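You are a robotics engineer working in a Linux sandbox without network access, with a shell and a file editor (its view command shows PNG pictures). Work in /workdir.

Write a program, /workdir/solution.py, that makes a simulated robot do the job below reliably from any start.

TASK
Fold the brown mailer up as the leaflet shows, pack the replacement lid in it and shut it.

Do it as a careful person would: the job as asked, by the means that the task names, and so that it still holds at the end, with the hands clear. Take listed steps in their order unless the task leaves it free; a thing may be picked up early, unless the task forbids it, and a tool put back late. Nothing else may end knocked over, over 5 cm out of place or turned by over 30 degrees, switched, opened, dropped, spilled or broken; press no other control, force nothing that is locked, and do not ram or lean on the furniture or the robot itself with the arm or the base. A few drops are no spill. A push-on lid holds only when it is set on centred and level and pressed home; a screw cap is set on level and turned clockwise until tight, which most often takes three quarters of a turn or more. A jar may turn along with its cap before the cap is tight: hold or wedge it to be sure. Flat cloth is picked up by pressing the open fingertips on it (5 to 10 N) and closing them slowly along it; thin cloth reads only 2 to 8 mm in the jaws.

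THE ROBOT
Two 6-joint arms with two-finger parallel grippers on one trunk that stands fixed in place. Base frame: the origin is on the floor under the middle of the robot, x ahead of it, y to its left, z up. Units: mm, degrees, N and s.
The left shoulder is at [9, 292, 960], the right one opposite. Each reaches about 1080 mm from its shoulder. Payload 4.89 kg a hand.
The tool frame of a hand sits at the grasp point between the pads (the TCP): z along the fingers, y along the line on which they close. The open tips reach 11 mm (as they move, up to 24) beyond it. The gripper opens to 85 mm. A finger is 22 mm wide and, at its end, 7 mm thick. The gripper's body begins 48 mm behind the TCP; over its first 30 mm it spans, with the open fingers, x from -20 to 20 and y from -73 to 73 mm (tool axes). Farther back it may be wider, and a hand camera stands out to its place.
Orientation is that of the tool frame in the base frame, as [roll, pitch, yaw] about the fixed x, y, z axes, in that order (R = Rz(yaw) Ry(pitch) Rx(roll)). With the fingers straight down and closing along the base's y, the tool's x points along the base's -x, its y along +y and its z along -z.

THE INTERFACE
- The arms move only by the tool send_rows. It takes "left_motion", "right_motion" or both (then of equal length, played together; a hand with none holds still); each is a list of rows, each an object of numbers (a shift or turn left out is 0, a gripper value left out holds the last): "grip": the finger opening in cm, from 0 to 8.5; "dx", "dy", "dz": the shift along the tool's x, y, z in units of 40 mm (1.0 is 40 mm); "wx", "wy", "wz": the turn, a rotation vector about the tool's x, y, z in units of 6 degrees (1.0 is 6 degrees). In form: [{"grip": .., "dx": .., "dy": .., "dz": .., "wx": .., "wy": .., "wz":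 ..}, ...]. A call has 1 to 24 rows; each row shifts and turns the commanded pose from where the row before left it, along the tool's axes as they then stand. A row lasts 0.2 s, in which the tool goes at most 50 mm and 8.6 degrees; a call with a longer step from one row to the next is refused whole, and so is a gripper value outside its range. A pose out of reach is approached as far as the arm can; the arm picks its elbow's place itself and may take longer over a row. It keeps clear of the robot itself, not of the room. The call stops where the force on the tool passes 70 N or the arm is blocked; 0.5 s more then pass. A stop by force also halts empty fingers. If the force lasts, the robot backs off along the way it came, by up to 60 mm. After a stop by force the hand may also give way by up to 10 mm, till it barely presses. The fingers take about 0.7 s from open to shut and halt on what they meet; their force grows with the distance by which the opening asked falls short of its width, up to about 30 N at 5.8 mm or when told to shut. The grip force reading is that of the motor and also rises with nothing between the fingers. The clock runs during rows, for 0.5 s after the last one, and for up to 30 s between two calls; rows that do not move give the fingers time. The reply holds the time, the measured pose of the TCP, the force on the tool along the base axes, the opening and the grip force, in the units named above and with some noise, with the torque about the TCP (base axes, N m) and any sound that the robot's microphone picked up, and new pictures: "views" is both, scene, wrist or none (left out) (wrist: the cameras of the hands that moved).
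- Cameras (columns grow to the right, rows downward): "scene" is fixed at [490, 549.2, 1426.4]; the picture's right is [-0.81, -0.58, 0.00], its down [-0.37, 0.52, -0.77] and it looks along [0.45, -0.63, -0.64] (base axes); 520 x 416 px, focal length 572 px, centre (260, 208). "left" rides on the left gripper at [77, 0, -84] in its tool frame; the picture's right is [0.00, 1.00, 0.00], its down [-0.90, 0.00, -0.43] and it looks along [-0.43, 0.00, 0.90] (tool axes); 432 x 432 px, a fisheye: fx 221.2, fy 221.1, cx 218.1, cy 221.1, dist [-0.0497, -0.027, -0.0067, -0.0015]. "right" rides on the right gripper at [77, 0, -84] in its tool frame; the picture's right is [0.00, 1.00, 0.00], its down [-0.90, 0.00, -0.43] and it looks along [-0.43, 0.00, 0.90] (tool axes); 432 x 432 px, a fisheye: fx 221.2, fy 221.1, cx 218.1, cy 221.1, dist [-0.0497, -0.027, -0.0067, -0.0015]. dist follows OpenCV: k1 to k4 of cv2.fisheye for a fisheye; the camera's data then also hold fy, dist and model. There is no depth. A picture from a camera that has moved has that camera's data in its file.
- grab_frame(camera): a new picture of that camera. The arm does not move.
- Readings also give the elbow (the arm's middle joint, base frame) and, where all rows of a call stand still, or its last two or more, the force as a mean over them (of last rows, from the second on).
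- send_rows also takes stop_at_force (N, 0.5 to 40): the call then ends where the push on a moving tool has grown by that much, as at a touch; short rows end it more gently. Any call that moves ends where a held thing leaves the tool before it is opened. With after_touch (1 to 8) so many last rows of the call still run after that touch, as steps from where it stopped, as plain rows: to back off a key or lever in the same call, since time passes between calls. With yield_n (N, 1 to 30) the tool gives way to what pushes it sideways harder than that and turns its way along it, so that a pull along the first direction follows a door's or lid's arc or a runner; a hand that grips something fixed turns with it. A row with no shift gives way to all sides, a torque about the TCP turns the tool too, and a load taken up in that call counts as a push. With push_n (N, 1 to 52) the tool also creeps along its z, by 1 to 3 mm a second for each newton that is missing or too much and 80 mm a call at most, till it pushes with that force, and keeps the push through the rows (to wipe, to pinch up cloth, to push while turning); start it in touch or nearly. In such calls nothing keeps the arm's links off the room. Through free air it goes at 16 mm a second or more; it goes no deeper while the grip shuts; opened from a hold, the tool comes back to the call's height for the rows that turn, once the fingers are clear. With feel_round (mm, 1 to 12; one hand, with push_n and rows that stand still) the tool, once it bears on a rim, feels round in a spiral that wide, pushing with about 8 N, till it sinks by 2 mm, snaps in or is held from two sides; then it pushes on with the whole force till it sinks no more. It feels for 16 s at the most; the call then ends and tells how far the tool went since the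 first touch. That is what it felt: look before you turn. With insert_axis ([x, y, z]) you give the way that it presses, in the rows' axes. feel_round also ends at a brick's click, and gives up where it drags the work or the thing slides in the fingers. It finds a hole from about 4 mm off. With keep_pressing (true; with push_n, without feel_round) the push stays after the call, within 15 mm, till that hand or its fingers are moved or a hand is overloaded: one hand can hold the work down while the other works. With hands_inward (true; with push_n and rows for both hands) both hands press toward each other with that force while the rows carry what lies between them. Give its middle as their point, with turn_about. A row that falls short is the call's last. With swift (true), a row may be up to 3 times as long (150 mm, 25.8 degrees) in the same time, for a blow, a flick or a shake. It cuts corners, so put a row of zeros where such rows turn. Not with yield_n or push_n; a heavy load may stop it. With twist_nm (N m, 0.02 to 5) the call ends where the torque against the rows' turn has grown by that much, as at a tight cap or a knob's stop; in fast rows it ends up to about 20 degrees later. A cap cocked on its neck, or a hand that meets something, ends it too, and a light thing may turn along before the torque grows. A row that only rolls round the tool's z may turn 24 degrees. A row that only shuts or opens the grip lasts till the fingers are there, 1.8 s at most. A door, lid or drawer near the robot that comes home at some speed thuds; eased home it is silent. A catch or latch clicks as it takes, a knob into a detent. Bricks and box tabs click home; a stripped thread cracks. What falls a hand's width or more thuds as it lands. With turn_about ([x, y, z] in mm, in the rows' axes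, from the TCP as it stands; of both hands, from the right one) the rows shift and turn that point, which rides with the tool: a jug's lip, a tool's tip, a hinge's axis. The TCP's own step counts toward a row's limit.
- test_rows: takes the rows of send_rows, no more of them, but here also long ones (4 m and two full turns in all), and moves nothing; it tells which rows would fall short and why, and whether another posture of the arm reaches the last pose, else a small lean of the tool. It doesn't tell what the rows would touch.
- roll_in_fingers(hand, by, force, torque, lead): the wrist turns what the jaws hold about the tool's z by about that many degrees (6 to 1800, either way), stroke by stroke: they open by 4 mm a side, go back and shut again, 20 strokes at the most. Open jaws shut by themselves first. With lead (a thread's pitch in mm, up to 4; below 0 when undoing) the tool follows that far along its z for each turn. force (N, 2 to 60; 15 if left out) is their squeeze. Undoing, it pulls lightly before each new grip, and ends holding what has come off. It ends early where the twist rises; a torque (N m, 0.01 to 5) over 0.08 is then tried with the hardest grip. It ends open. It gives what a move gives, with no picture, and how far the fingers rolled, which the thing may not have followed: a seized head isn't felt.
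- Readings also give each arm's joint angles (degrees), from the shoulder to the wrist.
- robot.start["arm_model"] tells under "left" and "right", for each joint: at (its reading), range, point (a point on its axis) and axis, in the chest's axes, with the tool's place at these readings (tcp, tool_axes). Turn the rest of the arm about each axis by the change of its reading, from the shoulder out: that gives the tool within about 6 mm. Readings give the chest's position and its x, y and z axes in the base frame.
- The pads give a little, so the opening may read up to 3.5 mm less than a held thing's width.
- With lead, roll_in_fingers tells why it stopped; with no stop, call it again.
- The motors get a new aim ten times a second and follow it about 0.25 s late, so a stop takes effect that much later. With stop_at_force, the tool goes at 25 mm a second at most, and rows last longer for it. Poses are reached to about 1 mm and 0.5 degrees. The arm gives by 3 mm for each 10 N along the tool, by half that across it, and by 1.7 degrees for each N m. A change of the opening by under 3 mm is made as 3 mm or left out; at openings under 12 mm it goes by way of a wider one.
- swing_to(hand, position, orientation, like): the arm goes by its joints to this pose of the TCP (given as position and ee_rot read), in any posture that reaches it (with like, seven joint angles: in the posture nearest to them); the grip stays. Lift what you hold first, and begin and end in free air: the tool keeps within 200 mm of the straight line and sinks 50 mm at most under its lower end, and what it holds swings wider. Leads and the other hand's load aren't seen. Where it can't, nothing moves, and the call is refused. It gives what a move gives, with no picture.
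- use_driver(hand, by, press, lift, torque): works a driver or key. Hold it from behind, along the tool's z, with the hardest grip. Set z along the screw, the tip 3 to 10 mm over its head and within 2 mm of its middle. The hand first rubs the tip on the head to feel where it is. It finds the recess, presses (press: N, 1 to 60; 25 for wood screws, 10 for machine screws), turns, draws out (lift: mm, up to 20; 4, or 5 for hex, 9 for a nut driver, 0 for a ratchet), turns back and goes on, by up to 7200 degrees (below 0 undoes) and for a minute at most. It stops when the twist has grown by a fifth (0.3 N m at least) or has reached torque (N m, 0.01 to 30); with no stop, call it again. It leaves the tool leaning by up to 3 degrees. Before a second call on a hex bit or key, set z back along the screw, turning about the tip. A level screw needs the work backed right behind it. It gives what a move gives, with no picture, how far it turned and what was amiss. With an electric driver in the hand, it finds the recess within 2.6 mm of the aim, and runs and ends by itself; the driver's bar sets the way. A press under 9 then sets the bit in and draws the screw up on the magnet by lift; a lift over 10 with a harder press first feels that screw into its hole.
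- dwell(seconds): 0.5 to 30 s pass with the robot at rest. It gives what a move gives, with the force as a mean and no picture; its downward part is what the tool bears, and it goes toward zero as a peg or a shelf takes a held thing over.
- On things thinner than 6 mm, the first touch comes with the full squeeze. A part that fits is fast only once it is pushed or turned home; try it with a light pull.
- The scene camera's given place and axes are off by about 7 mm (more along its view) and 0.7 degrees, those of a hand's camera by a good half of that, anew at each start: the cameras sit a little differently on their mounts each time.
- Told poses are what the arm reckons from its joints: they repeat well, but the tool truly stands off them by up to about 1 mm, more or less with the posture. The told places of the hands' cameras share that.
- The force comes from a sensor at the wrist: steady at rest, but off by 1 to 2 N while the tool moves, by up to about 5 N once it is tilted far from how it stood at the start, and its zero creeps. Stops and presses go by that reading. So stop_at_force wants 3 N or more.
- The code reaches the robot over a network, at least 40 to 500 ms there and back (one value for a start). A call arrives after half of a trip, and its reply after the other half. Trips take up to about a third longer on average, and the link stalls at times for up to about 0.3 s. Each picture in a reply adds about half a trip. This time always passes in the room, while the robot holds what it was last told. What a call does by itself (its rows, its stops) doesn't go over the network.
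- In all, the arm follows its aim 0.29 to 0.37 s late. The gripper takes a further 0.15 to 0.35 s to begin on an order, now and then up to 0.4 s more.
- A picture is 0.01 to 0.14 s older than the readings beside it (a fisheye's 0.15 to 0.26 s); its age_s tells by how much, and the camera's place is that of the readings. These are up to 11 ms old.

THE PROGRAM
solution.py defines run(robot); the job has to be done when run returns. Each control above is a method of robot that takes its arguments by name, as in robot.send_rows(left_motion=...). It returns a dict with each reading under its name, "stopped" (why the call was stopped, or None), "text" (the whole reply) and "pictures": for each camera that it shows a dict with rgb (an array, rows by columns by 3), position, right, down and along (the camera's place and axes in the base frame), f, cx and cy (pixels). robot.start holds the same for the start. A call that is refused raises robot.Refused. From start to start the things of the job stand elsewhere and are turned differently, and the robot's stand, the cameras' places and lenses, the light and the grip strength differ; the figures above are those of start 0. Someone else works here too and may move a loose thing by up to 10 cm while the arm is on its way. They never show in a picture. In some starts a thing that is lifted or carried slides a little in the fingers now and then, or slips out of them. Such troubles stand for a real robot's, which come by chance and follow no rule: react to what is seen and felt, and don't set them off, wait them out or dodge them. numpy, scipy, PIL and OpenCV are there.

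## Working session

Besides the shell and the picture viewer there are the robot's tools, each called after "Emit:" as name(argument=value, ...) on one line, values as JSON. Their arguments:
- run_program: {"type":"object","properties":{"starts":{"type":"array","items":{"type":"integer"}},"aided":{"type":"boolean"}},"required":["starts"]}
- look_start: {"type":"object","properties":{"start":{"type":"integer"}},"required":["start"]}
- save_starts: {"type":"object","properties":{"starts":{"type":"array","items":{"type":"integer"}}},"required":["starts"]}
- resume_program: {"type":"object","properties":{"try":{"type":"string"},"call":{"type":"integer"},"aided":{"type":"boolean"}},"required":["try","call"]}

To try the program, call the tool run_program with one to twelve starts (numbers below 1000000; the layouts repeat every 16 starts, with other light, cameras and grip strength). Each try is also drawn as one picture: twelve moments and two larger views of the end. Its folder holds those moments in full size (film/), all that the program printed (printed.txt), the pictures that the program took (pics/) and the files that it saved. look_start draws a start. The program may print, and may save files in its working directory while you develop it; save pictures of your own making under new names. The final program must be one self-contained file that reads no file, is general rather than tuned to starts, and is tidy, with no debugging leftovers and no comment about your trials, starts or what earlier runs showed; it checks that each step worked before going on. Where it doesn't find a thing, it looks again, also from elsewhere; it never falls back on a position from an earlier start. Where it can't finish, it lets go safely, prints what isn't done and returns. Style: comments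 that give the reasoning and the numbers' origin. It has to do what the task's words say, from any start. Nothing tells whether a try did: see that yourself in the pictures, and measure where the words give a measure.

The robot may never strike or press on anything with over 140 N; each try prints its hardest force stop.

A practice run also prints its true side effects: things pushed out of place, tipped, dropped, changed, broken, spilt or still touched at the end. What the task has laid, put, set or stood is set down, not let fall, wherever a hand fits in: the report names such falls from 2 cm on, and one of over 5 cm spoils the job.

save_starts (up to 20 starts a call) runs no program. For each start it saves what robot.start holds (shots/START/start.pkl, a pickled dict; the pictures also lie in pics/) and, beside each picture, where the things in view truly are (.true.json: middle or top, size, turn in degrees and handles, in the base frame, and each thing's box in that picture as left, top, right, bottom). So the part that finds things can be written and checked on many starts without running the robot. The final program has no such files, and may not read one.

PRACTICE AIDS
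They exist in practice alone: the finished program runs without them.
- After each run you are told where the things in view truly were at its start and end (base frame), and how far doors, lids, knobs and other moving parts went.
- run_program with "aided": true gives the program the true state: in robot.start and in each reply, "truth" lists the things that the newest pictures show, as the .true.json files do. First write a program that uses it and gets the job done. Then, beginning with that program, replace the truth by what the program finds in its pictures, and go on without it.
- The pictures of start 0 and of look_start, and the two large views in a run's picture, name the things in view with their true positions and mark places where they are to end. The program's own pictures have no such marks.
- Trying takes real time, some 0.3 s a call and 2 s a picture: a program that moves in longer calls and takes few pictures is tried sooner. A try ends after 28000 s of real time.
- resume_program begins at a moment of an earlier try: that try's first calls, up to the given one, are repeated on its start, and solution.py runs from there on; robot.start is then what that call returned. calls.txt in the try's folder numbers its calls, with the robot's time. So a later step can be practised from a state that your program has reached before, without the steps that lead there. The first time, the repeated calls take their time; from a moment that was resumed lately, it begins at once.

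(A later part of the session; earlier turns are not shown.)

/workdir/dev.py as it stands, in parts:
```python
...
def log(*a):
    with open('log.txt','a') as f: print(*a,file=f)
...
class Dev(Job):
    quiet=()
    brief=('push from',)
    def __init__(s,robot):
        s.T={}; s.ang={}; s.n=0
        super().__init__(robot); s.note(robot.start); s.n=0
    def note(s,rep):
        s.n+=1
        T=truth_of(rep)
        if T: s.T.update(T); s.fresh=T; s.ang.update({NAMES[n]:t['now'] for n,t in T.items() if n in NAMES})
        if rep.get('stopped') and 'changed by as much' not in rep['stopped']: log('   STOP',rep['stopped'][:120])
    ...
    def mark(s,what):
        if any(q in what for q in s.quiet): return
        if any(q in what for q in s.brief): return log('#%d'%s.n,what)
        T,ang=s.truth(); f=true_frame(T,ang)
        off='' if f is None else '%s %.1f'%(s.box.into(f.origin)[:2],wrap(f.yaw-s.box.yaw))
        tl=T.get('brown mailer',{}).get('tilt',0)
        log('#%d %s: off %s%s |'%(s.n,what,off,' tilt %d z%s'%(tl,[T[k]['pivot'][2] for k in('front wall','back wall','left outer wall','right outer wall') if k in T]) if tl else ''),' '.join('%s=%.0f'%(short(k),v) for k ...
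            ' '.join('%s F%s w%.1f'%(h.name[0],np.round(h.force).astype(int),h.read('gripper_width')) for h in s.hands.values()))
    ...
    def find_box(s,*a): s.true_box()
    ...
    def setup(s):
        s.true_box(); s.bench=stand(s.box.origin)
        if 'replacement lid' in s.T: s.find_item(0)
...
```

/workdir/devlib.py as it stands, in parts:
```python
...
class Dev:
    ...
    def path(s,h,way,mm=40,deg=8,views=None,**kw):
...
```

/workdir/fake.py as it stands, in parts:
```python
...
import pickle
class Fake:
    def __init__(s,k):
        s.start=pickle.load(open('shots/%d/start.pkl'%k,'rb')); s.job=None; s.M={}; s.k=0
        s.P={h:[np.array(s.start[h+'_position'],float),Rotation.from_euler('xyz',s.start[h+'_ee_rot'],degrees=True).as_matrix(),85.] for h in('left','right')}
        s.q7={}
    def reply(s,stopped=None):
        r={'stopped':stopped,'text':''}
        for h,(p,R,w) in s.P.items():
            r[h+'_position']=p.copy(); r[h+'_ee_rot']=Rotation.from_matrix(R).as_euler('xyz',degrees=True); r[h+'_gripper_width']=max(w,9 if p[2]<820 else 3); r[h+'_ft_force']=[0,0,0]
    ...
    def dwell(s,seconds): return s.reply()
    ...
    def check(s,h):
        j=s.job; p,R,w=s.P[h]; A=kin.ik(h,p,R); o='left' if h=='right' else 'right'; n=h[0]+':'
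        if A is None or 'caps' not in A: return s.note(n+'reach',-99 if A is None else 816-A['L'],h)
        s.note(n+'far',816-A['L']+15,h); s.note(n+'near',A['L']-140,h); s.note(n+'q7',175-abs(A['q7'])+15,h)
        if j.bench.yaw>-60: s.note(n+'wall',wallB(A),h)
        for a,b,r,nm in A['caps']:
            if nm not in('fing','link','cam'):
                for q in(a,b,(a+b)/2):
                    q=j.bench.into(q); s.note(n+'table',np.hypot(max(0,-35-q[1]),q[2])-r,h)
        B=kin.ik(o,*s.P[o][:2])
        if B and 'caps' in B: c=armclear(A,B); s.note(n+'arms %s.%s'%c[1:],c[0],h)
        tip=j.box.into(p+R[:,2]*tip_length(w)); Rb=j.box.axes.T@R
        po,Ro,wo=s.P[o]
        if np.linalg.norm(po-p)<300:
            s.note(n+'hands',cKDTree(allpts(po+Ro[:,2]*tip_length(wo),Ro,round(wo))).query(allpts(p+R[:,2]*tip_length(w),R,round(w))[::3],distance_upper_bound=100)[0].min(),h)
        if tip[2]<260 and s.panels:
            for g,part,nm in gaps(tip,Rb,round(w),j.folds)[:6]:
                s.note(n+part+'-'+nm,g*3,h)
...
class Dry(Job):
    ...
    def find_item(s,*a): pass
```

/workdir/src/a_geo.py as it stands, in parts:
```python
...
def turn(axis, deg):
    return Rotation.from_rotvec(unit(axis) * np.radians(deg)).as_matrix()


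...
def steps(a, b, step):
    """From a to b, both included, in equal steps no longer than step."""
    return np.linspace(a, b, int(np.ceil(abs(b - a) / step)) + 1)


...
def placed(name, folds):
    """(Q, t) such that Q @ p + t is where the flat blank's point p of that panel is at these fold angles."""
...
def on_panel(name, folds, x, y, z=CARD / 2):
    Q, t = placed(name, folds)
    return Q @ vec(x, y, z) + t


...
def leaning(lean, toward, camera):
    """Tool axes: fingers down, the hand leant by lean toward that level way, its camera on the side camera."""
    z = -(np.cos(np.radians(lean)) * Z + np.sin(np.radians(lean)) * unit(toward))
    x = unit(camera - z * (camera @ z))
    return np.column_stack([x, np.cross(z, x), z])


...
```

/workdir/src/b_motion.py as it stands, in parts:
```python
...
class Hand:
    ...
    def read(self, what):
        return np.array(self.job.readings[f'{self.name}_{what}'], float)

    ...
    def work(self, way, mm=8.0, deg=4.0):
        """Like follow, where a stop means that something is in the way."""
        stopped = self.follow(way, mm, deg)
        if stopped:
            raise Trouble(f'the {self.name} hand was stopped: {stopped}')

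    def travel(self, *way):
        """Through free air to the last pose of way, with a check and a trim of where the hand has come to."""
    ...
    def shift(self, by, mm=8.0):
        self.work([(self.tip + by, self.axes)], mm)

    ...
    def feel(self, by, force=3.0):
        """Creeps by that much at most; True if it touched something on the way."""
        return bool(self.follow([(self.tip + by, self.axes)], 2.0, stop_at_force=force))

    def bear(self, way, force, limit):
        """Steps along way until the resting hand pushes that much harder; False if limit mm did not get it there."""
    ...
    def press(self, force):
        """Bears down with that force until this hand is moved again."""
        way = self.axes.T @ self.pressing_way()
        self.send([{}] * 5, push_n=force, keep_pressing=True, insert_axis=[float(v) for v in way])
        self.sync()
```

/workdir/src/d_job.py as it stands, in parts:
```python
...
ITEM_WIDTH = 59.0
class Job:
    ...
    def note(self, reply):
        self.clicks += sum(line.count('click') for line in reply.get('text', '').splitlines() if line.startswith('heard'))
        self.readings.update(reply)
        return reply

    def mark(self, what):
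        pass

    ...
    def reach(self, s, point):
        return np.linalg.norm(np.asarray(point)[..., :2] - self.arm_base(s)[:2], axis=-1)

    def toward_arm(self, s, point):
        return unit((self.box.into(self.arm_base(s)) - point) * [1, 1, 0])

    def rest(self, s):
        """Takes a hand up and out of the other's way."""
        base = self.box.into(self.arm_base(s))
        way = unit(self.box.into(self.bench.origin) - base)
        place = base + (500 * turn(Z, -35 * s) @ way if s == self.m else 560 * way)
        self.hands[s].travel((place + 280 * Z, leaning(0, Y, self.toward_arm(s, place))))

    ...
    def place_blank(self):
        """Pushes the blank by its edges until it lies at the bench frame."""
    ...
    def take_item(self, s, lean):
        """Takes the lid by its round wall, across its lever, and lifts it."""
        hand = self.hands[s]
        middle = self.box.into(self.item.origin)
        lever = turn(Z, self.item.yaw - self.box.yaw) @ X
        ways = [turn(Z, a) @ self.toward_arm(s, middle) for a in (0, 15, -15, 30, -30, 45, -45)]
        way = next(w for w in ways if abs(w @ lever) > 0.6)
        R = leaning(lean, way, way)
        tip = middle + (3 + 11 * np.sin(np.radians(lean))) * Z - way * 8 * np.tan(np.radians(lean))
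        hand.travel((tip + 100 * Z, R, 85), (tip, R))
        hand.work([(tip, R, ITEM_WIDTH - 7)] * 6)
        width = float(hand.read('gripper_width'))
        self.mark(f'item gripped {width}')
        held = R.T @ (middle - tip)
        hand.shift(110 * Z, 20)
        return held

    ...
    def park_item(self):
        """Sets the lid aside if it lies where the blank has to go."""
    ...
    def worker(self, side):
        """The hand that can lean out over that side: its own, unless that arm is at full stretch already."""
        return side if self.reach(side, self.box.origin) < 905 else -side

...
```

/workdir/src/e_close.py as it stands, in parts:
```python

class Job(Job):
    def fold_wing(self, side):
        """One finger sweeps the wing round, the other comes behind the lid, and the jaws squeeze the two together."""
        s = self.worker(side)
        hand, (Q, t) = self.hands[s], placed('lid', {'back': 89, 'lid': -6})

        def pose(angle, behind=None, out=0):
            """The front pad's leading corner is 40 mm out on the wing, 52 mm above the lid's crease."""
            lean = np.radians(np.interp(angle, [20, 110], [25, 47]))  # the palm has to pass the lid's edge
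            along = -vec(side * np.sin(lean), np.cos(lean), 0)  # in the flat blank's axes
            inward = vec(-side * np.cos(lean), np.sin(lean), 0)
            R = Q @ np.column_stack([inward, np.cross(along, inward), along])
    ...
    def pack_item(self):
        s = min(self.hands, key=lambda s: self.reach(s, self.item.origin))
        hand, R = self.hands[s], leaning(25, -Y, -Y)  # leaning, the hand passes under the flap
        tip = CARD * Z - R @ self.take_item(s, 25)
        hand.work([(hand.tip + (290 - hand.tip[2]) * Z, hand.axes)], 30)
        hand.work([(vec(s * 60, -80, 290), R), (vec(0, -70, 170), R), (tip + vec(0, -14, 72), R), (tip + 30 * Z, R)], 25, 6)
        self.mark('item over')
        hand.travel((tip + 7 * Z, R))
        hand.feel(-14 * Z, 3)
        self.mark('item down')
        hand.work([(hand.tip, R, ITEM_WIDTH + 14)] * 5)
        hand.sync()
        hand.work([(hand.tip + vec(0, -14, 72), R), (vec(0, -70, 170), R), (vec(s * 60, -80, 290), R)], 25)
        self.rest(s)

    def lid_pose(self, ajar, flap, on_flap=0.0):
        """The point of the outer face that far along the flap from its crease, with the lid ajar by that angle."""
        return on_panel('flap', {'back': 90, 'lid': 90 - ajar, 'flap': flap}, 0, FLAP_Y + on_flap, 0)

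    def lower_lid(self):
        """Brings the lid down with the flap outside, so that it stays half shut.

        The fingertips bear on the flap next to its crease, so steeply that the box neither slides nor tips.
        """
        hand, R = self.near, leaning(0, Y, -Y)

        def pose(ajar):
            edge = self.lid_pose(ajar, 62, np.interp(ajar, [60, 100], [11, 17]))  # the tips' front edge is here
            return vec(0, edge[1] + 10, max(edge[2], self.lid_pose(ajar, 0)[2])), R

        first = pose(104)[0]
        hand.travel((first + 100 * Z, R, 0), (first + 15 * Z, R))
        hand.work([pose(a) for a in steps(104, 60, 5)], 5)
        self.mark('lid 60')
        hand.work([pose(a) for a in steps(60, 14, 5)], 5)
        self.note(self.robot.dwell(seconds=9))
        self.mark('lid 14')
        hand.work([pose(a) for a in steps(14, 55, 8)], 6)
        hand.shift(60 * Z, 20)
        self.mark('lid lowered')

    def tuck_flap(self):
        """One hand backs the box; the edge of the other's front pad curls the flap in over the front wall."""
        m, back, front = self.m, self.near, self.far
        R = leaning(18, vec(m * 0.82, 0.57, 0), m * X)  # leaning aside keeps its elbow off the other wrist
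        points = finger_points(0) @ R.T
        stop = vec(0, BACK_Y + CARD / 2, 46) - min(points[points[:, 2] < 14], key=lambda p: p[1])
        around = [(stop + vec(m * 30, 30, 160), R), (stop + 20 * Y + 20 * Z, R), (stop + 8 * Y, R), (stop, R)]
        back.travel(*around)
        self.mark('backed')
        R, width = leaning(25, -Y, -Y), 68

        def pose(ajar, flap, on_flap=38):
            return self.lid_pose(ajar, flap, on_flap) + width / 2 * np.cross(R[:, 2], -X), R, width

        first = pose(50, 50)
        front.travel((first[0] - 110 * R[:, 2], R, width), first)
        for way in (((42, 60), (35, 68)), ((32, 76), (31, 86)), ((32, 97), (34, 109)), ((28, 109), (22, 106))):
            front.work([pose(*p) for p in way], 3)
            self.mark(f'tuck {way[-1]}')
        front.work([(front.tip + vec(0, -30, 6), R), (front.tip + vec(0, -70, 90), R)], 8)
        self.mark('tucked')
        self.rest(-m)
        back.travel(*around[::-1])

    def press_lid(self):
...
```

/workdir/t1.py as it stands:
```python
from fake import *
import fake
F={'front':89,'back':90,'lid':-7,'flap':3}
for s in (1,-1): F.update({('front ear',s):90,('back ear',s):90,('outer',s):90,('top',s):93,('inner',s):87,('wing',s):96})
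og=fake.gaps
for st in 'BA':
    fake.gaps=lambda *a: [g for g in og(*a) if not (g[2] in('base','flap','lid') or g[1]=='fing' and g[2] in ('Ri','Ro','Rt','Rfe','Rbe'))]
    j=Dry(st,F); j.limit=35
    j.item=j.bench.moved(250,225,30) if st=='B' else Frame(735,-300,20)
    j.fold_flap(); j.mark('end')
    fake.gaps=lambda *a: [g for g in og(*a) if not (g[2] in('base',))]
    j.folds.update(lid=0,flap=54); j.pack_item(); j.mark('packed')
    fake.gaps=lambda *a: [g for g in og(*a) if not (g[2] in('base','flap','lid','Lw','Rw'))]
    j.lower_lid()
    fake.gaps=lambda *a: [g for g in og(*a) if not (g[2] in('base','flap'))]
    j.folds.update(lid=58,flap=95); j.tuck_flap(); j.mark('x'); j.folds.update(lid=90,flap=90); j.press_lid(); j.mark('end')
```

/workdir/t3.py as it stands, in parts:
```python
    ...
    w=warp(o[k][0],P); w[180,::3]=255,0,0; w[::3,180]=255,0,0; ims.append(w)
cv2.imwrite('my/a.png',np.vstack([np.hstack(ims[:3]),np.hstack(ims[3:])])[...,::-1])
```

```bash
cd /workdir && cat > sheet.py <<'EOF'
import sys,glob,json,cv2,numpy as np
# sheet.py run t0 t1 [cams] : contact sheet of pictures taken between robot times
run,t0,t1=sys.argv[1],float(sys.argv[2]),float(sys.argv[3]); cams=sys.argv[4].split(',') if len(sys.argv)>4 else ['scene','left','right']
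rows=[]
for c in cams:
    ims=[]
    for f in sorted(glob.glob(f'runs/{run}/pics/*_{c}.json'),key=lambda f:int(f.split('/')[-1].split('_')[0])):
        d=json.load(open(f)); t=d.get('time_s',d.get('time'))
        if t is not None and t0<=t<=t1:
            im=cv2.imread(f[:-4]+'png'); im=cv2.resize(im,(int(im.shape[1]*330/im.shape[0]),330)); im=im[:,(im.shape[1]-330)//2:][:,:330].copy()
            cv2.putText(im,'%.0f'%t,(4,14),0,.5,(0,255,255)); ims.append(im)
    if ims: rows.append(np.hstack(ims))
w=max(r.shape[1] for r in rows)
cv2.imwrite('my/a.png',np.vstack([np.pad(r,((0,0),(0,w-r.shape[1]),(0,0))) for r in rows]))
EOF
cat runs/052_start3/pics/823_left.json; python sheet.py 052_start3 1105 1118
```

```text
{"position": [590.5, 516.7, 862.5], "right": [0.6779, 0.7115, -0.1848], "down": [0.6348, -0.4396, 0.6355], "along": [0.371, -0.5481, -0.7496], "f": 221.2, "cx": 218.1, "cy": 221.1, "fy": 221.1, "dist": [-0.0497, -0.027, -0.0067, -0.0015], "model": "fisheye", "age_s": 0.176}Traceback (most recent call last):
  File "/workdir/sheet.py", line 13, in <module>
    w=max(r.shape[1] for r in rows)
ValueError: max() iterable argument is empty
```

```bash
cd /workdir && cat > sheet.py <<'EOF'
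import sys,glob,json,cv2,numpy as np
# sheet.py run a b [cams] : contact sheet of pictures a..b (python slice over each camera's pictures)
run,a,b=sys.argv[1],int(sys.argv[2]),int(sys.argv[3]) or None; cams=sys.argv[4].split(',') if len(sys.argv)>4 else ['scene','left','right']
rows=[]
for c in cams:
    ims=[]
    for f in sorted(glob.glob(f'runs/{run}/pics/*_{c}.png'),key=lambda f:int(f.split('/')[-1].split('_')[0]))[a:b]:
        im=cv2.imread(f); im=cv2.resize(im,(int(im.shape[1]*330/im.shape[0]),330)); im=im[:,(im.shape[1]-330)//2:][:,:330].copy()
        cv2.putText(im,f.split('/')[-1][:-4],(4,14),0,.5,(0,255,255)); ims.append(im)
    if ims: rows.append(np.hstack(ims))
w=max(r.shape[1] for r in rows)
cv2.imwrite('my/a.png',np.vstack([np.pad(r,((0,0),(0,w-r.shape[1]),(0,0))) for r in rows]))
EOF
python sheet.py 052_start3 -9 -5
```

```text
(no output)
```

View /workdir/my/a.png

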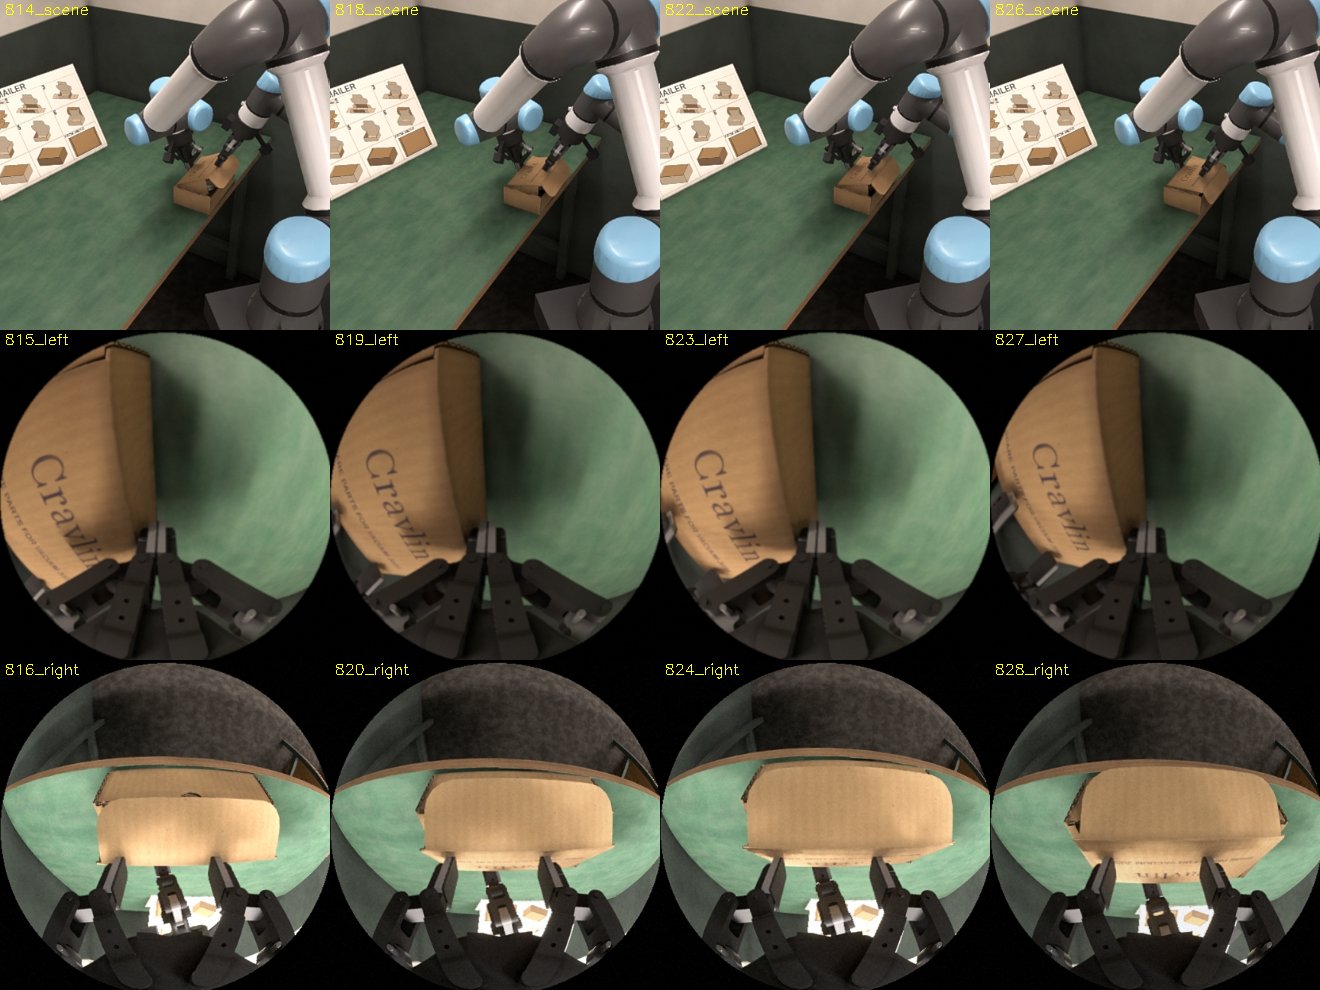

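```bash
cd /workdir && python - <<'EOF'
s=open('fake.py').read()
s=s.replace("        B=kin.ik(o,*s.P[o][:2])","""        if s.panels and j.folds:
            PP=j.box.out(np.vstack([panelpts(k,j.folds) for k in PANELS]))
            for a,b,r,nm in A['caps']:
                if nm not in('fing','link','cam'):
                    u=b-a; k=np.clip((PP-a)@u/(u@u),0,1)[:,None]
                    s.note(n+nm+'/card',np.linalg.norm(PP-a-k*u,axis=1).min()-r,h)
        B=kin.ik(o,*s.P[o][:2])""")
s=s.replace("class Fake:","""def panelpts(k,folds):
    o=np.array(PANELS[k][3],float); P=np.vstack([o+t*(np.roll(o,-1,0)-o) for t in(0,.25,.5,.75)]); Q,t=placed(k,folds)
    return np.column_stack([P,np.full(len(P),1.5)])@Q.T+t
class Fake:""")
s=s.replace("if tip[2]<260 and s.panels","if tip[2]<280 and s.panels")
open('fake.py','w').write(s)

s=open('src/d_job.py').read()
s=s.replace("ways = [turn(Z, a) @ self.toward_arm(s, middle) for a in (0, 15, -15, 30, -30, 45, -45)]",
"ways = [turn(Z, a) @ (-Y if lean else self.toward_arm(s, middle)) for a in (0, 15, -15, 30, -30, 45, -45)]")
s=s.replace("hand.travel((tip + 100 * Z, R, 85), (tip, R))\n        hand.work([(tip, R, ITEM_WIDTH - 7)]","hand.travel((vec(*tip[:2], 280), R, 85), (tip + 60 * Z, R), (tip, R))\n        hand.work([(tip, R, ITEM_WIDTH - 7)]")
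open('src/d_job.py','w').write(s)

s=open('src/e_close.py').read()
s=s.replace("leaning(25, -Y, -Y)  # leaning, the hand","leaning(17, -Y, -Y)  # leaning, the hand").replace("take_item(s, 25)","take_item(s, 17)")
s=s.replace("tip = CARD * Z - R @","tip = vec(0, -2, CARD) - R @")
a=s.index("        def pose(ajar):")
b=s.index("        first = pose(104)")
s=s[:a]+'''        def pose(ajar):
            """On the springy flap while the lid is steep, where friction would jam it on the ridge; then on the ridge."""
            front = self.lid_pose(ajar, 64, 30)
            y = np.interp(ajar, [30, 58], [self.lid_pose(ajar, 0)[1] + 3, front[1] + 10])
            return vec(0, y, max(front[2], self.lid_pose(ajar, 0)[2])), R

'''+s[b:]
a=s.index("        R, width = leaning(25, -Y, -Y), 68")
s=s[:a]+'''        R = leaning(25, -Y, -Y)

        def pose(ajar, flap):
            return self.lid_pose(ajar, flap, 35) + 10 * R[:, 0], R

        def on_lid(ajar):
            return on_panel('lid', {'back': 90, 'lid': 90 - ajar}, 0, FLAP_Y - 12, 0) - 10 * R[:, 0], R

        first = pose(52, 55)
        front.travel((first[0] + vec(0, -90, 70), R, 36), first)
        for way in (((42, 64), (35, 70)), ((32, 77), (31, 86)), ((32, 97), (34, 109)), ((28, 109), (24, 107))):
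            front.work([pose(*p) for p in way], 3)
            self.mark(f'tuck {way[-1]}')
        front.work([(front.tip + vec(0, -14, 3), R), (front.tip + vec(0, -14, 70), R), on_lid(38)], 8)
        self.mark('tucked')
        front.work([on_lid(a) for a in steps(38, 5, 5)], 4)
        self.mark('nearly shut')
        front.feel(-18 * Z, 4)
        self.mark(f'touch {front.true_tip - on_lid(0)[0]}')
        front.bear(-Z, 6, 10)
        self.note(self.robot.dwell(seconds=9))
        self.mark(f'pressed {front.true_tip - on_lid(0)[0]}')
        front.shift(15 * Z, 3)
        self.mark('released')
        front.work([(vec(0, -150, 190), R)], 30)
        self.rest(-m)
        back.travel(*around[::-1])
        self.rest(m)
'''
open('src/e_close.py','w').write(s)
s=open('t1.py').read()
s=s.replace("j.tuck_flap(); j.mark('x'); j.folds.update(lid=90,flap=90); j.press_lid(); j.mark('end')","j.tuck_flap(); j.mark('end')").replace("lid=0,flap=54","lid=-4,flap=58")
s=s.replace("in('base','flap'))]","in('base','flap') or g[1]=='fing' and g[2]=='lid')]")
open('t1.py','w').write(s)
EOF
python t1.py | grep -v ":: $"
```

```text
B flap pinched :: r:link-Rt=2[90 9 35] r:link-Ro=3[90 9 35] r:link-Ri=3[90 9 35] r:link-Rfe=9[90 9 35] r:w3/card=28[90 8 36]
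B flap held :: l:w3/card=-17[-40 136 132] l:body-Lw=11[-40 140 118]
B flap eased :: l:w3/card=-6[-40 140 118] l:body-Lw=11[-40 140 118]
B end :: r:link-Rw=-3[90 44 36] r:body-Rw=-2[90 44 36] r:box-Rw=-2[90 44 36] r:w3/card=-5[90 44 36] r:fing-Rw=1[90 44 36] r:fing-back=1[90 44 36] r:link-Rt=3[90 12 36]
B item gripped 52.0 :: l:w1/card=25[251 191  6] l:w2/card=35[251 191  6]
B item over :: l:w3/card=26[ 0 0 39] l:box-flap=9[ 0 0 39]
B item down :: l:w3/card=27[ 0 0 10]
B packed :: l:w3/card=23[ 0 0 10] l:box-flap=9[ 0 -14 82]
B lid 14 :: l:w3/card=27[ 0 -39 108]
B lid lowered :: l:w3/card=27[ 0 -42 100]
B backed :: l:fing-back=0[13 70 39]
B tuck (24, 107) :: r:fing-front=5[ 0 -58 65]
B tucked :: r:hands=23[ 0 -10 125] r:fing-front=9[ 0 -65 67]
B nearly shut :: r:link-lid=0[ 0 -32 74] r:hands=23[ 0 -10 125]
B touch [-0.   0.5  0.5] :: r:link-lid=-1[ 0 -32 66] r:w3/card=33[ 0 -32 66]
B pressed [ -0.    0.5 -10.3] :: r:link-lid=-1[ 0 -32 63] r:w3/card=25[ 0 -32 55] r:fing-front=9[ 0 -32 55]
B released :: r:link-lid=-0[ 0 -32 67] r:w3/card=27[ 0 -32 58] r:fing-front=10[ 0 -32 58]
B end :: l:fing-back=0[13 70 39]
A flap pinched :: r:link-Rt=2[90 9 35] r:link-Ro=3[90 9 35] r:link-Ri=3[90 9 35] r:link-Rfe=9[90 9 35] r:w3/card=28[90 8 36]
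A flap held :: l:w3/card=-17[-40 136 132] l:body-Lw=11[-40 140 118]
A flap eased :: l:w3/card=-6[-40 140 118] l:body-Lw=11[-40 140 118]
A end :: r:link-Rw=-3[90 44 36] r:body-Rw=-2[90 44 36] r:box-Rw=-2[90 44 36] r:w3/card=-5[90 44 36] r:fing-Rw=1[90 44 36] r:fing-back=1[90 44 36] r:link-Rt=3[90 12 36]
A item over :: r:w3/card=26[ 0 0 39] r:box-flap=9[ 0 0 39]
A item down :: r:w3/card=27[ 0 0 10]
A packed :: r:w3/card=23[ 0 0 10] r:box-flap=9[ 0 -14 82]
A lid 14 :: l:w3/card=27[ 0 -39 108]
A lid lowered :: l:w3/card=27[ 0 -42 100]
A backed :: l:fing-back=0[13 70 39]
A tuck (35, 70) :: r:arms w3.elbow=-22[  0 -145 212]
A tuck (24, 107) :: r:fing-front=5[ 0 -58 65]
A tucked :: r:arms w3.w2=15[ 0 -10 125] r:hands=23[ 0 -10 125] r:fing-front=9[ 0 -65 67]
A nearly shut :: r:link-lid=0[ 0 -32 74] r:arms w3.w2=15[ 0 -10 125] r:hands=23[ 0 -10 125]
A touch [-0.   0.5  0.5] :: r:link-lid=-1[ 0 -32 66] r:w3/card=33[ 0 -32 66]
A pressed [ -0.    0.5 -10.3] :: r:link-lid=-1[ 0 -32 63] r:w3/card=25[ 0 -32 55] r:fing-front=9[ 0 -32 55]
A released :: r:link-lid=-0[ 0 -32 67] r:w3/card=27[ 0 -32 58] r:fing-front=10[ 0 -32 58]
A end :: r:arms w3.upper=-9[  0 -150 190] r:arms w3.elbow=1[ 34 -163 203] l:fing-back=0[13 70 39]
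```

```bash
cd /workdir && python - <<'EOF'
s=open('src/e_close.py').read()
s=s.replace("front.travel((first[0] + vec(0, -90, 70), R, 36), first)","aside = vec(-m * 170, -110, 190), R, 36\n        front.travel(aside, (first[0] + vec(-m * 90, -20, 10), R), first)")
s=s.replace("FLAP_Y - 12, 0)","FLAP_Y - 8, 0)").replace("vec(0, -14, 70), R), on_lid(38)]","vec(0, -14, 58), R), on_lid(32)]").replace("steps(38, 5, 5)","steps(32, 5, 5)")
s=s.replace("front.work([(vec(0, -150, 190), R)], 30)","front.work([(front.tip + vec(0, -20, 60), R), aside], 30)")
open('src/e_close.py','w').write(s)
s=open('fake.py').read()
s=s.replace("if nm not in('fing','link','cam'):\n                    u=b-a","if nm not in('fing','link','cam','w3'):\n                    u=b-a")
open('fake.py','w').write(s)
EOF
python t1.py | grep -v ":: $" | grep arms
cat > solution.py <<'EOF'
import sys,time
sys.path.insert(0,'/workdir')
from dev import *
def run(robot):
    j=Dev(robot); j.setup()
    try:
        j.find_item(0); j.pack_item(); j.mark('packed')
        j.lower_lid(); j.tuck_flap(); j.mark('end')
    except Trouble as e: log('TROUBLE',e); j.mark('trouble')
EOF
```

```text
A tucked :: r:arms w3.w2=25[ 0 -20 119] r:fing-front=9[ 0 -65 67] r:hands=33[ 0 -20 119]
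A nearly shut :: r:link-lid=4[ 0 -36 74] r:arms w3.w2=25[ 0 -20 119] r:hands=33[ 0 -20 119]
```

Emit:
resume_program(try="052_start3", call=690, aided=true)

```text
start 3: the program ran to its end; ended at 1159 s after 115 calls; force stops 0; side effects: none; picture: runs/053_start3/film.png
truly, at the start (base frame, mm): brown mailer middle [598.0, 566.0, 741.0], turned 8.0 degrees; replacement lid middle [691.0, 350.0, 756.0], turned 157.0 degrees; brown mailer inside top [597.0, 570.0, 743.0], turned 8.0 degrees; brown mailer left wall top middle [444.0, 544.0, 741.0], turned to 0.0 degrees (shut 90.0, open 0.0); brown mailer left outer wall middle [476.0, 549.0, 741.0], turned to -0.0 degrees (shut 90.0, open 0.0); brown mailer left inner wall middle [413.0, 540.0, 741.0], turned to 0.0 degrees (shut 90.0, open 0.0); brown mailer left back ear middle [472.0, 633.0, 741.0], turned to 0.0 degrees (shut 90.0, open 0.0); brown mailer left front ear middle [496.0, 467.0, 741.0], turned to -0.0 degrees (shut 90.0, open 0.0); brown mailer back wall middle [586.0, 651.0, 741.0], turned to -0.0 degrees (shut 90.0, open 0.0); brown mailer left lid wing middle [471.0, 720.0, 741.0], turned to 0.0 degrees (shut 90.0, open 0.0); brown mailer front wall middle [610.0, 482.0, 741.0], turned to 0.0 degrees (shut 90.0, open 0.0); brown mailer lid middle [574.0, 734.0, 741.0], turned to -0.0 degrees (shut 90.0, open 0.0); brown mailer right outer wall middle [719.0, 584.0, 741.0], turned to -0.0 degrees (shut 90.0, open 0.0); brown mailer right back ear middle [699.0, 666.0, 741.0], turned to 0.0 degrees (shut 90.0, open 0.0); brown mailer tuck flap middle [562.0, 814.0, 741.0], turned to -0.0 degrees (shut 90.0, open 0.0); brown mailer right front ear middle [723.0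, 499.0, 741.0], turned to -0.0 degrees (shut 90.0, open 0.0)
truly, at the end (base frame, mm): brown mailer middle [581.0, 373.0, 741.0], turned -39.0 degrees; replacement lid middle [585.0, 370.0, 759.0], turned -178.0 degrees; brown mailer inside top [583.0, 376.0, 743.0], turned -39.0 degrees; brown mailer left lid wing middle [536.0, 445.0, 853.0], turned to 97.0 degrees (shut 90.0, open 0.0); brown mailer tuck flap middle [592.0, 388.0, 916.0], turned to 66.4 degrees (shut 90.0, open 0.0); brown mailer lid middle [612.0, 412.0, 854.0], turned to 5.6 degrees (shut 90.0, open 0.0); brown mailer left wall top middle [510.0, 429.0, 799.0], turned to 92.9 degrees (shut 90.0, open 0.0); brown mailer left outer wall middle [508.0, 432.0, 771.0], turned to 89.5 degrees (shut 90.0, open 0.0); brown mailer left inner wall middle [513.0, 427.0, 771.0], turned to 86.4 degrees (shut 90.0, open 0.0); brown mailer back wall middle [616.0, 417.0, 771.0], turned to 90.9 degrees (shut 90.0, open 0.0); brown mailer right lid wing middle [661.0, 345.0, 853.0], turned to 94.8 degrees (shut 90.0, open 0.0); brown mailer front wall middle [545.0, 329.0, 770.0], turned to 89.7 degrees (shut 90.0, open 0.0); brown mailer right wall top middle [651.0, 317.0, 799.0], turned to 91.8 degrees (shut 90.0, open 0.0)
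truly, parts that move: brown mailer left wall top turns from 90 (shut) to 0 (open) degrees: 0 at the start, 0 to 93.1 on the way, 92.9 at the end; brown mailer left outer wall turns from 90 (shut) to 0 (open) degrees: -0 at the start, -0 to 89.5 on the way, 89.5 at the end; brown mailer left inner wall turns from 90 (shut) to 0 (open) degrees: 0 at the start, 0 to 86.4 on the way, 86.4 at the end; brown mailer left back ear turns from 90 (shut) to 0 (open) degrees: 0 at the start, 0 to 89.5 on the way, 89.5 at the end; brown mailer left front ear turns from 90 (shut) to 0 (open) degrees: -0 at the start, -0 to -0 on the way, -0 at the end; brown mailer back wall turns from 90 (shut) to 0 (open) degrees: -0 at the start, -0 to 91.3 on the way, 90.9 at the end; brown mailer left lid wing turns from 90 (shut) to 0 (open) degrees: 0 at the start, 0 to 97.3 on the way, 97 at the end; brown mailer front wall turns from 90 (shut) to 0 (open) degrees: 0 at the start, 0 to 89.7 on the way, 89.7 at the end
```

```bash
cd /workdir && ./lastlog 260
```

```text
/workdir/runs/053_start3/
#17 item gripped 58.8: off [0. 0.] 0.0 | Li=86 Lo=90 Lt=93 Lw=97 Ri=87 Rt=92 Rw=95 back=91 flap=56 front=90 lid=-6 | l F[ 0  0 -1] w58.8 r F[0 0 0] w40.4
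#24 item over: off [-0. -0.] -0.0 | Li=86 Lo=90 Lt=93 Lw=97 Ri=87 Ro=90 Rt=92 Rw=95 back=91 flap=56 front=90 lid=-6 | l F[ 0  0 -1] w58.8 r F[-1  0 -1] w40.4
#30 item down: off [-0. -0.] -0.0 | Li=86 Lo=90 Lt=93 Lw=97 Ri=87 Ro=90 Rt=92 Rw=95 back=91 flap=56 front=90 lid=-6 | l F[ 0  0 -1] w58.8 r F[-1  0 -1] w40.4
#37 packed: off [-0.1  0.1] 0.1 | Li=86 Lo=90 Lt=93 Lw=97 Ri=87 Rt=92 Rw=95 back=91 flap=56 front=90 lid=-6 | l F[0 0 0] w73.2 r F[0 0 0] w40.4
#46 lid 60: off [-0.2 -0.5] 0.0 | Li=86 Lo=90 Lt=93 Lw=97 Ri=87 Ro=90 Rt=92 Rw=95 back=91 flap=77 front=90 lid=23 | l F[1 0 3] w0.0 r F[ 0  0 -1] w40.4
#51 lid 14: off [-0.6 13.6] 0.4 | Li=86 Lo=90 Lt=93 Lw=97 Ri=87 Ro=90 Rt=92 Rw=95 back=91 flap=68 front=90 lid=4 | l F[0 0 0] w0.0 r F[ 0 -1 -1] w40.4
#56 lid lowered: off [-0.6 13.6] 0.4 | Li=86 Lo=90 Lt=93 Lw=97 Ri=87 Ro=90 Rt=92 Rw=95 back=91 flap=68 front=90 lid=4 | l F[0 0 0] w0.0 r F[ 0  0 -1] w40.4
#61 backed: off [  1.7 -18. ] 5.5 | Lbe=90 Li=86 Lo=90 Lt=93 Lw=97 Ri=87 Ro=90 Rt=92 Rw=95 back=91 flap=67 front=90 lid=9 | l F[0 1 0] w0.0 r F[0 0 0] w40.4
#68 tuck (35, 70): off [  2.3 -20.9] 5.1 | Lbe=90 Li=86 Lo=90 Lt=93 Lw=97 Ri=87 Ro=90 Rt=92 Rw=95 back=91 flap=67 front=90 lid=7 | l F[0 1 0] w0.0 r F[ 1 -1 -2] w36.4
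#72 tuck (31, 86): off [  2.3 -21. ] 5.0 | Lbe=90 Li=86 Lo=90 Lt=93 Lw=97 Ri=87 Ro=90 Rt=92 Rw=95 back=91 flap=67 front=90 lid=7 | l F[0 1 0] w0.0 r F[ 1 -2 -1] w36.4
#76 tuck (34, 109): off [  2.2 -21.1] 4.9 | Lbe=90 Li=86 Lo=90 Lt=93 Lw=97 Ri=87 Ro=90 Rt=92 Rw=95 back=91 flap=67 front=90 lid=7 | l F[0 1 0] w0.0 r F[ 1 -1 -2] w36.4
#80 tuck (24, 107): off [  2.2 -21.1] 4.9 | Lbe=90 Li=86 Lo=90 Lt=93 Lw=97 Ri=88 Ro=90 Rt=92 Rw=95 back=91 flap=67 front=90 lid=7 | l F[0 1 0] w0.0 r F[ 1 -1 -1] w36.4
#84 tucked: off [  2.2 -22.7] 4.6 | Lbe=90 Li=86 Lo=90 Lt=93 Lw=97 Ri=88 Ro=90 Rt=92 Rw=95 back=91 flap=67 front=90 lid=6 | l F[0 2 0] w0.0 r F[ 1 -2 -1] w36.4
#88 nearly shut: off [  2.4 -22.9] 4.7 | Lbe=90 Li=86 Lo=90 Lt=93 Lw=97 Ri=88 Ro=90 Rt=92 Rw=95 back=91 flap=66 front=90 lid=6 | l F[0 1 0] w0.0 r F[ 1 -2 -1] w36.4
#92 touch [ 0.1  0.7 -9.7]: off [  2.4 -22.9] 4.7 | Lbe=90 Li=86 Lo=90 Lt=93 Lw=97 Ri=88 Ro=90 Rt=92 Rw=95 back=91 flap=66 front=90 lid=6 | l F[0 1 0] w0.0 r F[ 1 -1 -1] w36.4
#100 pressed [  0.2   0.6 -19.3]: off [  2.4 -22.9] 4.7 | Lbe=90 Li=86 Lo=90 Lt=93 Lw=97 Ri=88 Ro=90 Rt=92 Rw=95 back=91 flap=66 front=90 lid=6 | l F[0 1 0] w0.0 r F[ 0 -1 -1] w36.4
#104 released: off [  2.4 -23. ] 4.6 | Lbe=90 Li=86 Lo=90 Lt=93 Lw=97 Ri=88 Ro=90 Rt=92 Rw=95 back=91 flap=66 front=90 lid=6 | l F[0 1 0] w0.0 r F[ 1 -1 -2] w36.4
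#115 end: off [  2.4 -23.6] 4.6 | Lbe=90 Li=86 Lo=90 Lt=93 Lw=97 Rt=92 Rw=95 back=91 flap=66 front=90 lid=6 | l F[0 0 0] w0.0 r F[0 0 0] w36.4
```

```bash
cd /workdir && python - <<'EOF'
s=open('src/e_close.py').read()
a=s.index("        def pose(ajar):\n            \"\"\"On the springy")
b=s.index("        first = pose(104)")
s=s[:a]+'''        def pose(ajar):
            """The tips' front edge is on the flap; when that has come level, they cover the ridge."""
            edge = self.lid_pose(ajar, 60, np.interp(ajar, [60, 100], [11, 15]))
            ridge = self.lid_pose(ajar, 0)
            return vec(0, np.interp(ajar, [30, 60], [ridge[1] + 2, edge[1] + 10]), max(edge[2], ridge[2])), R

'''+s[b:]
open('src/e_close.py','w').write(s)
EOF
cat > solution.py <<'EOF'
import sys,time
sys.path.insert(0,'/workdir')
from dev import *
def run(robot):
    j=Dev(robot); j.setup()
    try:
        j.lower_lid(); j.tuck_flap(); j.mark('end')
    except Trouble as e: log('TROUBLE',e); j.mark('trouble')
EOF
```

```text
(no output)
```

Emit:
resume_program(try="053_start3", call=727, aided=true)

```text
start 3: the program ran to its end; ended at 1164 s after 89 calls; force stops 0; side effects: none; picture: runs/054_start3/film.png
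truly, at the start (base frame, mm): brown mailer middle [598.0, 566.0, 741.0], turned 8.0 degrees; replacement lid middle [691.0, 350.0, 756.0], turned 157.0 degrees; brown mailer inside top [597.0, 570.0, 743.0], turned 8.0 degrees; brown mailer left wall top middle [444.0, 544.0, 741.0], turned to 0.0 degrees (shut 90.0, open 0.0); brown mailer left outer wall middle [476.0, 549.0, 741.0], turned to -0.0 degrees (shut 90.0, open 0.0); brown mailer left inner wall middle [413.0, 540.0, 741.0], turned to 0.0 degrees (shut 90.0, open 0.0); brown mailer left back ear middle [472.0, 633.0, 741.0], turned to 0.0 degrees (shut 90.0, open 0.0); brown mailer left front ear middle [496.0, 467.0, 741.0], turned to -0.0 degrees (shut 90.0, open 0.0); brown mailer back wall middle [586.0, 651.0, 741.0], turned to -0.0 degrees (shut 90.0, open 0.0); brown mailer left lid wing middle [471.0, 720.0, 741.0], turned to 0.0 degrees (shut 90.0, open 0.0); brown mailer front wall middle [610.0, 482.0, 741.0], turned to 0.0 degrees (shut 90.0, open 0.0); brown mailer lid middle [574.0, 734.0, 741.0], turned to -0.0 degrees (shut 90.0, open 0.0); brown mailer right outer wall middle [719.0, 584.0, 741.0], turned to -0.0 degrees (shut 90.0, open 0.0); brown mailer right back ear middle [699.0, 666.0, 741.0], turned to 0.0 degrees (shut 90.0, open 0.0); brown mailer tuck flap middle [562.0, 814.0, 741.0], turned to -0.0 degrees (shut 90.0, open 0.0); brown mailer right front ear middle [723.0, 499.0, 741.0], turned to -0.0 degrees (shut 90.0, open 0.0)
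truly, at the end (base frame, mm): brown mailer left wall top middle [530.0, 455.0, 799.0], turned to 92.9 degrees (shut 90.0, open 0.0); brown mailer left outer wall middle [528.0, 457.0, 771.0], turned to 89.5 degrees (shut 90.0, open 0.0); brown mailer left lid wing middle [539.0, 448.0, 776.0], turned to 97.1 degrees (shut 90.0, open 0.0); brown mailer lid middle [596.0, 393.0, 797.0], turned to 91.3 degrees (shut 90.0, open 0.0); brown mailer back wall middle [634.0, 434.0, 771.0], turned to 91.1 degrees (shut 90.0, open 0.0); brown mailer front wall middle [557.0, 352.0, 770.0], turned to 89.3 degrees (shut 90.0, open 0.0); brown mailer right wall top middle [661.0, 331.0, 799.0], turned to 91.8 degrees (shut 90.0, open 0.0)
truly, parts that move: brown mailer left wall top turns from 90 (shut) to 0 (open) degrees: 0 at the start, 0 to 93 on the way, 92.9 at the end; brown mailer left outer wall turns from 90 (shut) to 0 (open) degrees: -0 at the start, -0 to 89.5 on the way, 89.5 at the end; brown mailer left inner wall turns from 90 (shut) to 0 (open) degrees: 0 at the start, 0 to 86.3 on the way, 86.3 at the end; brown mailer left back ear turns from 90 (shut) to 0 (open) degrees: 0 at the start, 0 to 89.5 on the way, 89.5 at the end; brown mailer left front ear turns from 90 (shut) to 0 (open) degrees: -0 at the start, -0 to -0 on the way, -0 at the end; brown mailer back wall turns from 90 (shut) to 0 (open) degrees: -0 at the start, -0 to 91.3 on the way, 91.1 at the end; brown mailer left lid wing turns from 90 (shut) to 0 (open) degrees: 0 at the start, 0 to 97.2 on the way, 97.1 at the end; brown mailer front wall turns from 90 (shut) to 0 (open) degrees: 0 at the start, 0 to 89.7 on the way, 89.3 at the end
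```

```bash
cd /workdir && ./lastlog 260 | sed -E 's/ (L|R)(i|o|t|be|fe)=[0-9]+//g'
```

```text
/workdir/runs/054_start3/
#14 lid 60: off [-0.2 -1.5] -0.0 | Lw=97 Rw=95 back=91 flap=70 front=90 lid=26 | l F[-1 -1  6] w0.0 r F[ 0  1 -1] w40.4
#19 lid 14: off [-0.2  6.1] 0.1 | Lw=97 Rw=95 back=91 flap=68 front=90 lid=74 | l F[0 1 2] w0.0 r F[ 0  0 -1] w40.4
#24 lid lowered: off [-0.2  6.4] 0.1 | Lw=97 Rw=95 back=91 flap=67 front=90 lid=45 | l F[0 0 0] w0.0 r F[ 0  1 -1] w40.4
#31 backed: off [-0.1  1.5] -0.5 | Lw=97 Rw=95 back=91 flap=67 front=90 lid=45 | l F[0 1 0] w0.0 r F[0 0 0] w40.4
#39 tuck (35, 70): off [0.2 2.4] -0.5 | Lw=97 Rw=95 back=91 flap=73 front=90 lid=52 | l F[0 1 0] w0.0 r F[ 0 -1 -1] w36.4
#43 tuck (31, 86): off [0.1 2.6] -0.3 | Lw=97 Rw=95 back=91 flap=86 front=90 lid=57 | l F[0 2 0] w0.0 r F[ 1 -2  0] w36.8
#47 tuck (34, 109): off [-0.1  2.7] -0.4 | Lw=97 Rw=95 back=91 flap=107 front=90 lid=54 | l F[0 3 0] w0.0 r F[ 2 -4 -1] w36.8
#51 tuck (24, 107): off [0.2 2.7] -0.2 | Lw=97 Rw=95 back=91 flap=105 front=90 lid=64 | l F[0 3 0] w0.0 r F[ 1 -2  0] w36.4
#55 tucked: off [0.5 2.1] -0.3 | Lw=97 back=91 flap=104 front=90 lid=64 | l F[0 1 0] w0.0 r F[ 1 -2 -2] w36.4
#59 nearly shut: off [-0.1  1.5] -0.3 | Lw=97 back=91 flap=95 front=89 lid=84 | l F[0 1 0] w0.0 r F[ 1 -1  0] w36.8
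#63 touch [-0.3  0.3 -3.3]: off [-0.1  1.5] -0.3 | Lw=97 back=91 flap=88 front=89 lid=91 | l F[0 1 0] w0.0 r F[ 1 -1  0] w36.8
#69 pressed [-0.3  0.4 -3.5]: off [-0.1  1.5] -0.3 | Lw=97 back=91 flap=88 front=89 lid=91 | l F[0 1 0] w0.0 r F[ 1 -2  6] w36.8
#73 released: off [-0.1  1.5] -0.3 | Lw=97 back=91 flap=88 front=89 lid=91 | l F[0 1 0] w0.0 r F[ 1 -1 -2] w36.4
#89 end: off [-0.1  1.5] -0.3 | Lw=97 back=91 flap=88 front=89 lid=91 | l F[0 0 0] w0.0 r F[ 0  0 -1] w36.4
```

```bash
cd /workdir
python - <<'EOF'
s=open('src/e_close.py').read()
s=s.replace("""            edge = self.lid_pose(ajar, 60, np.interp(ajar, [60, 100], [11, 15]))
            ridge = self.lid_pose(ajar, 0)
            return vec(0, np.interp(ajar, [30, 60], [ridge[1] + 2, edge[1] + 10]), max(edge[2], ridge[2])), R
""","""            edge, ridge = self.lid_pose(ajar, 62, 12.5), self.lid_pose(ajar, 0)
            return vec(0, min(edge[1] + 10, ridge[1] + (-2 if ajar < 62 else 9)), max(edge[2], ridge[2] + 1)), R
""")
s=s.replace("\n\nclass Job(Job):\n","\n")
d=open('src/d_job.py').read()
d+=s+'''
    def finish(self):
        self.park_item()
        self.place_blank()
        self.mark('STEP placed')
        m = self.m
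        for step, *how in ((self.raise_back,), (self.raise_front,), (self.fold_ears, -m, False), (self.fold_ears, m, True),
                           (self.raise_side, m), (self.raise_side, -m), (self.roll_side, -m, False), (self.roll_side, m, True),
                           (self.fold_wing, -m), (self.fold_wing, m), (self.fold_flap,), (self.pack_item,),
                           (self.lower_lid,), (self.tuck_flap,)):
            step(*how)
            self.mark(f'STEP {step.__name__} {how}')
            self.find_box()
'''
d=d.replace("return side if self.reach(side, self.box.origin) < 905 else -side","return side if self.reach(side, self.bench.origin) < 905 else -side")
open('src/d_job.py','w').write(d)
import os; os.remove('src/e_close.py')
s=open('dev.py').read()
s=s.replace("        if any(q in what for q in s.quiet): return\n","        if any(q in what for q in s.quiet) or (s.only and not any(q in what for q in s.only)): return\n").replace("    quiet=()\n","    quiet=(); only=()\n")
open('dev.py','w').write(s)
EOF
cat > solution.py <<'EOF'
import sys,time
sys.path.insert(0,'/workdir')
from dev import *
def run(robot):
    j=Dev(robot); j.setup(); j.only=('STEP','trouble','push from','pressed')
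    try:
        j.rest(1); j.rest(-1); j.find_item(0)
        j.finish()
    except Trouble as e: log('TROUBLE',e); j.mark('trouble')
EOF
cat > logs <<'EOF'
#!/bin/bash
# logs N [width]: logs of the last N runs
for d in $(ls -d /workdir/runs/*/ | tail -${1:-1}); do echo $d; cat $d/log.txt | cut -c1-${2:-200}; done
EOF
chmod +x logs; grep -n "def park_item" -B3 -A16 src/d_job.py | head -5
```

```text
137-        hand.sync()
138-        hand.shift(-120 * R[:, 2], 25)
139-
140:    def park_item(self):
141-        """Sets the lid aside if it lies where the blank has to go."""
```

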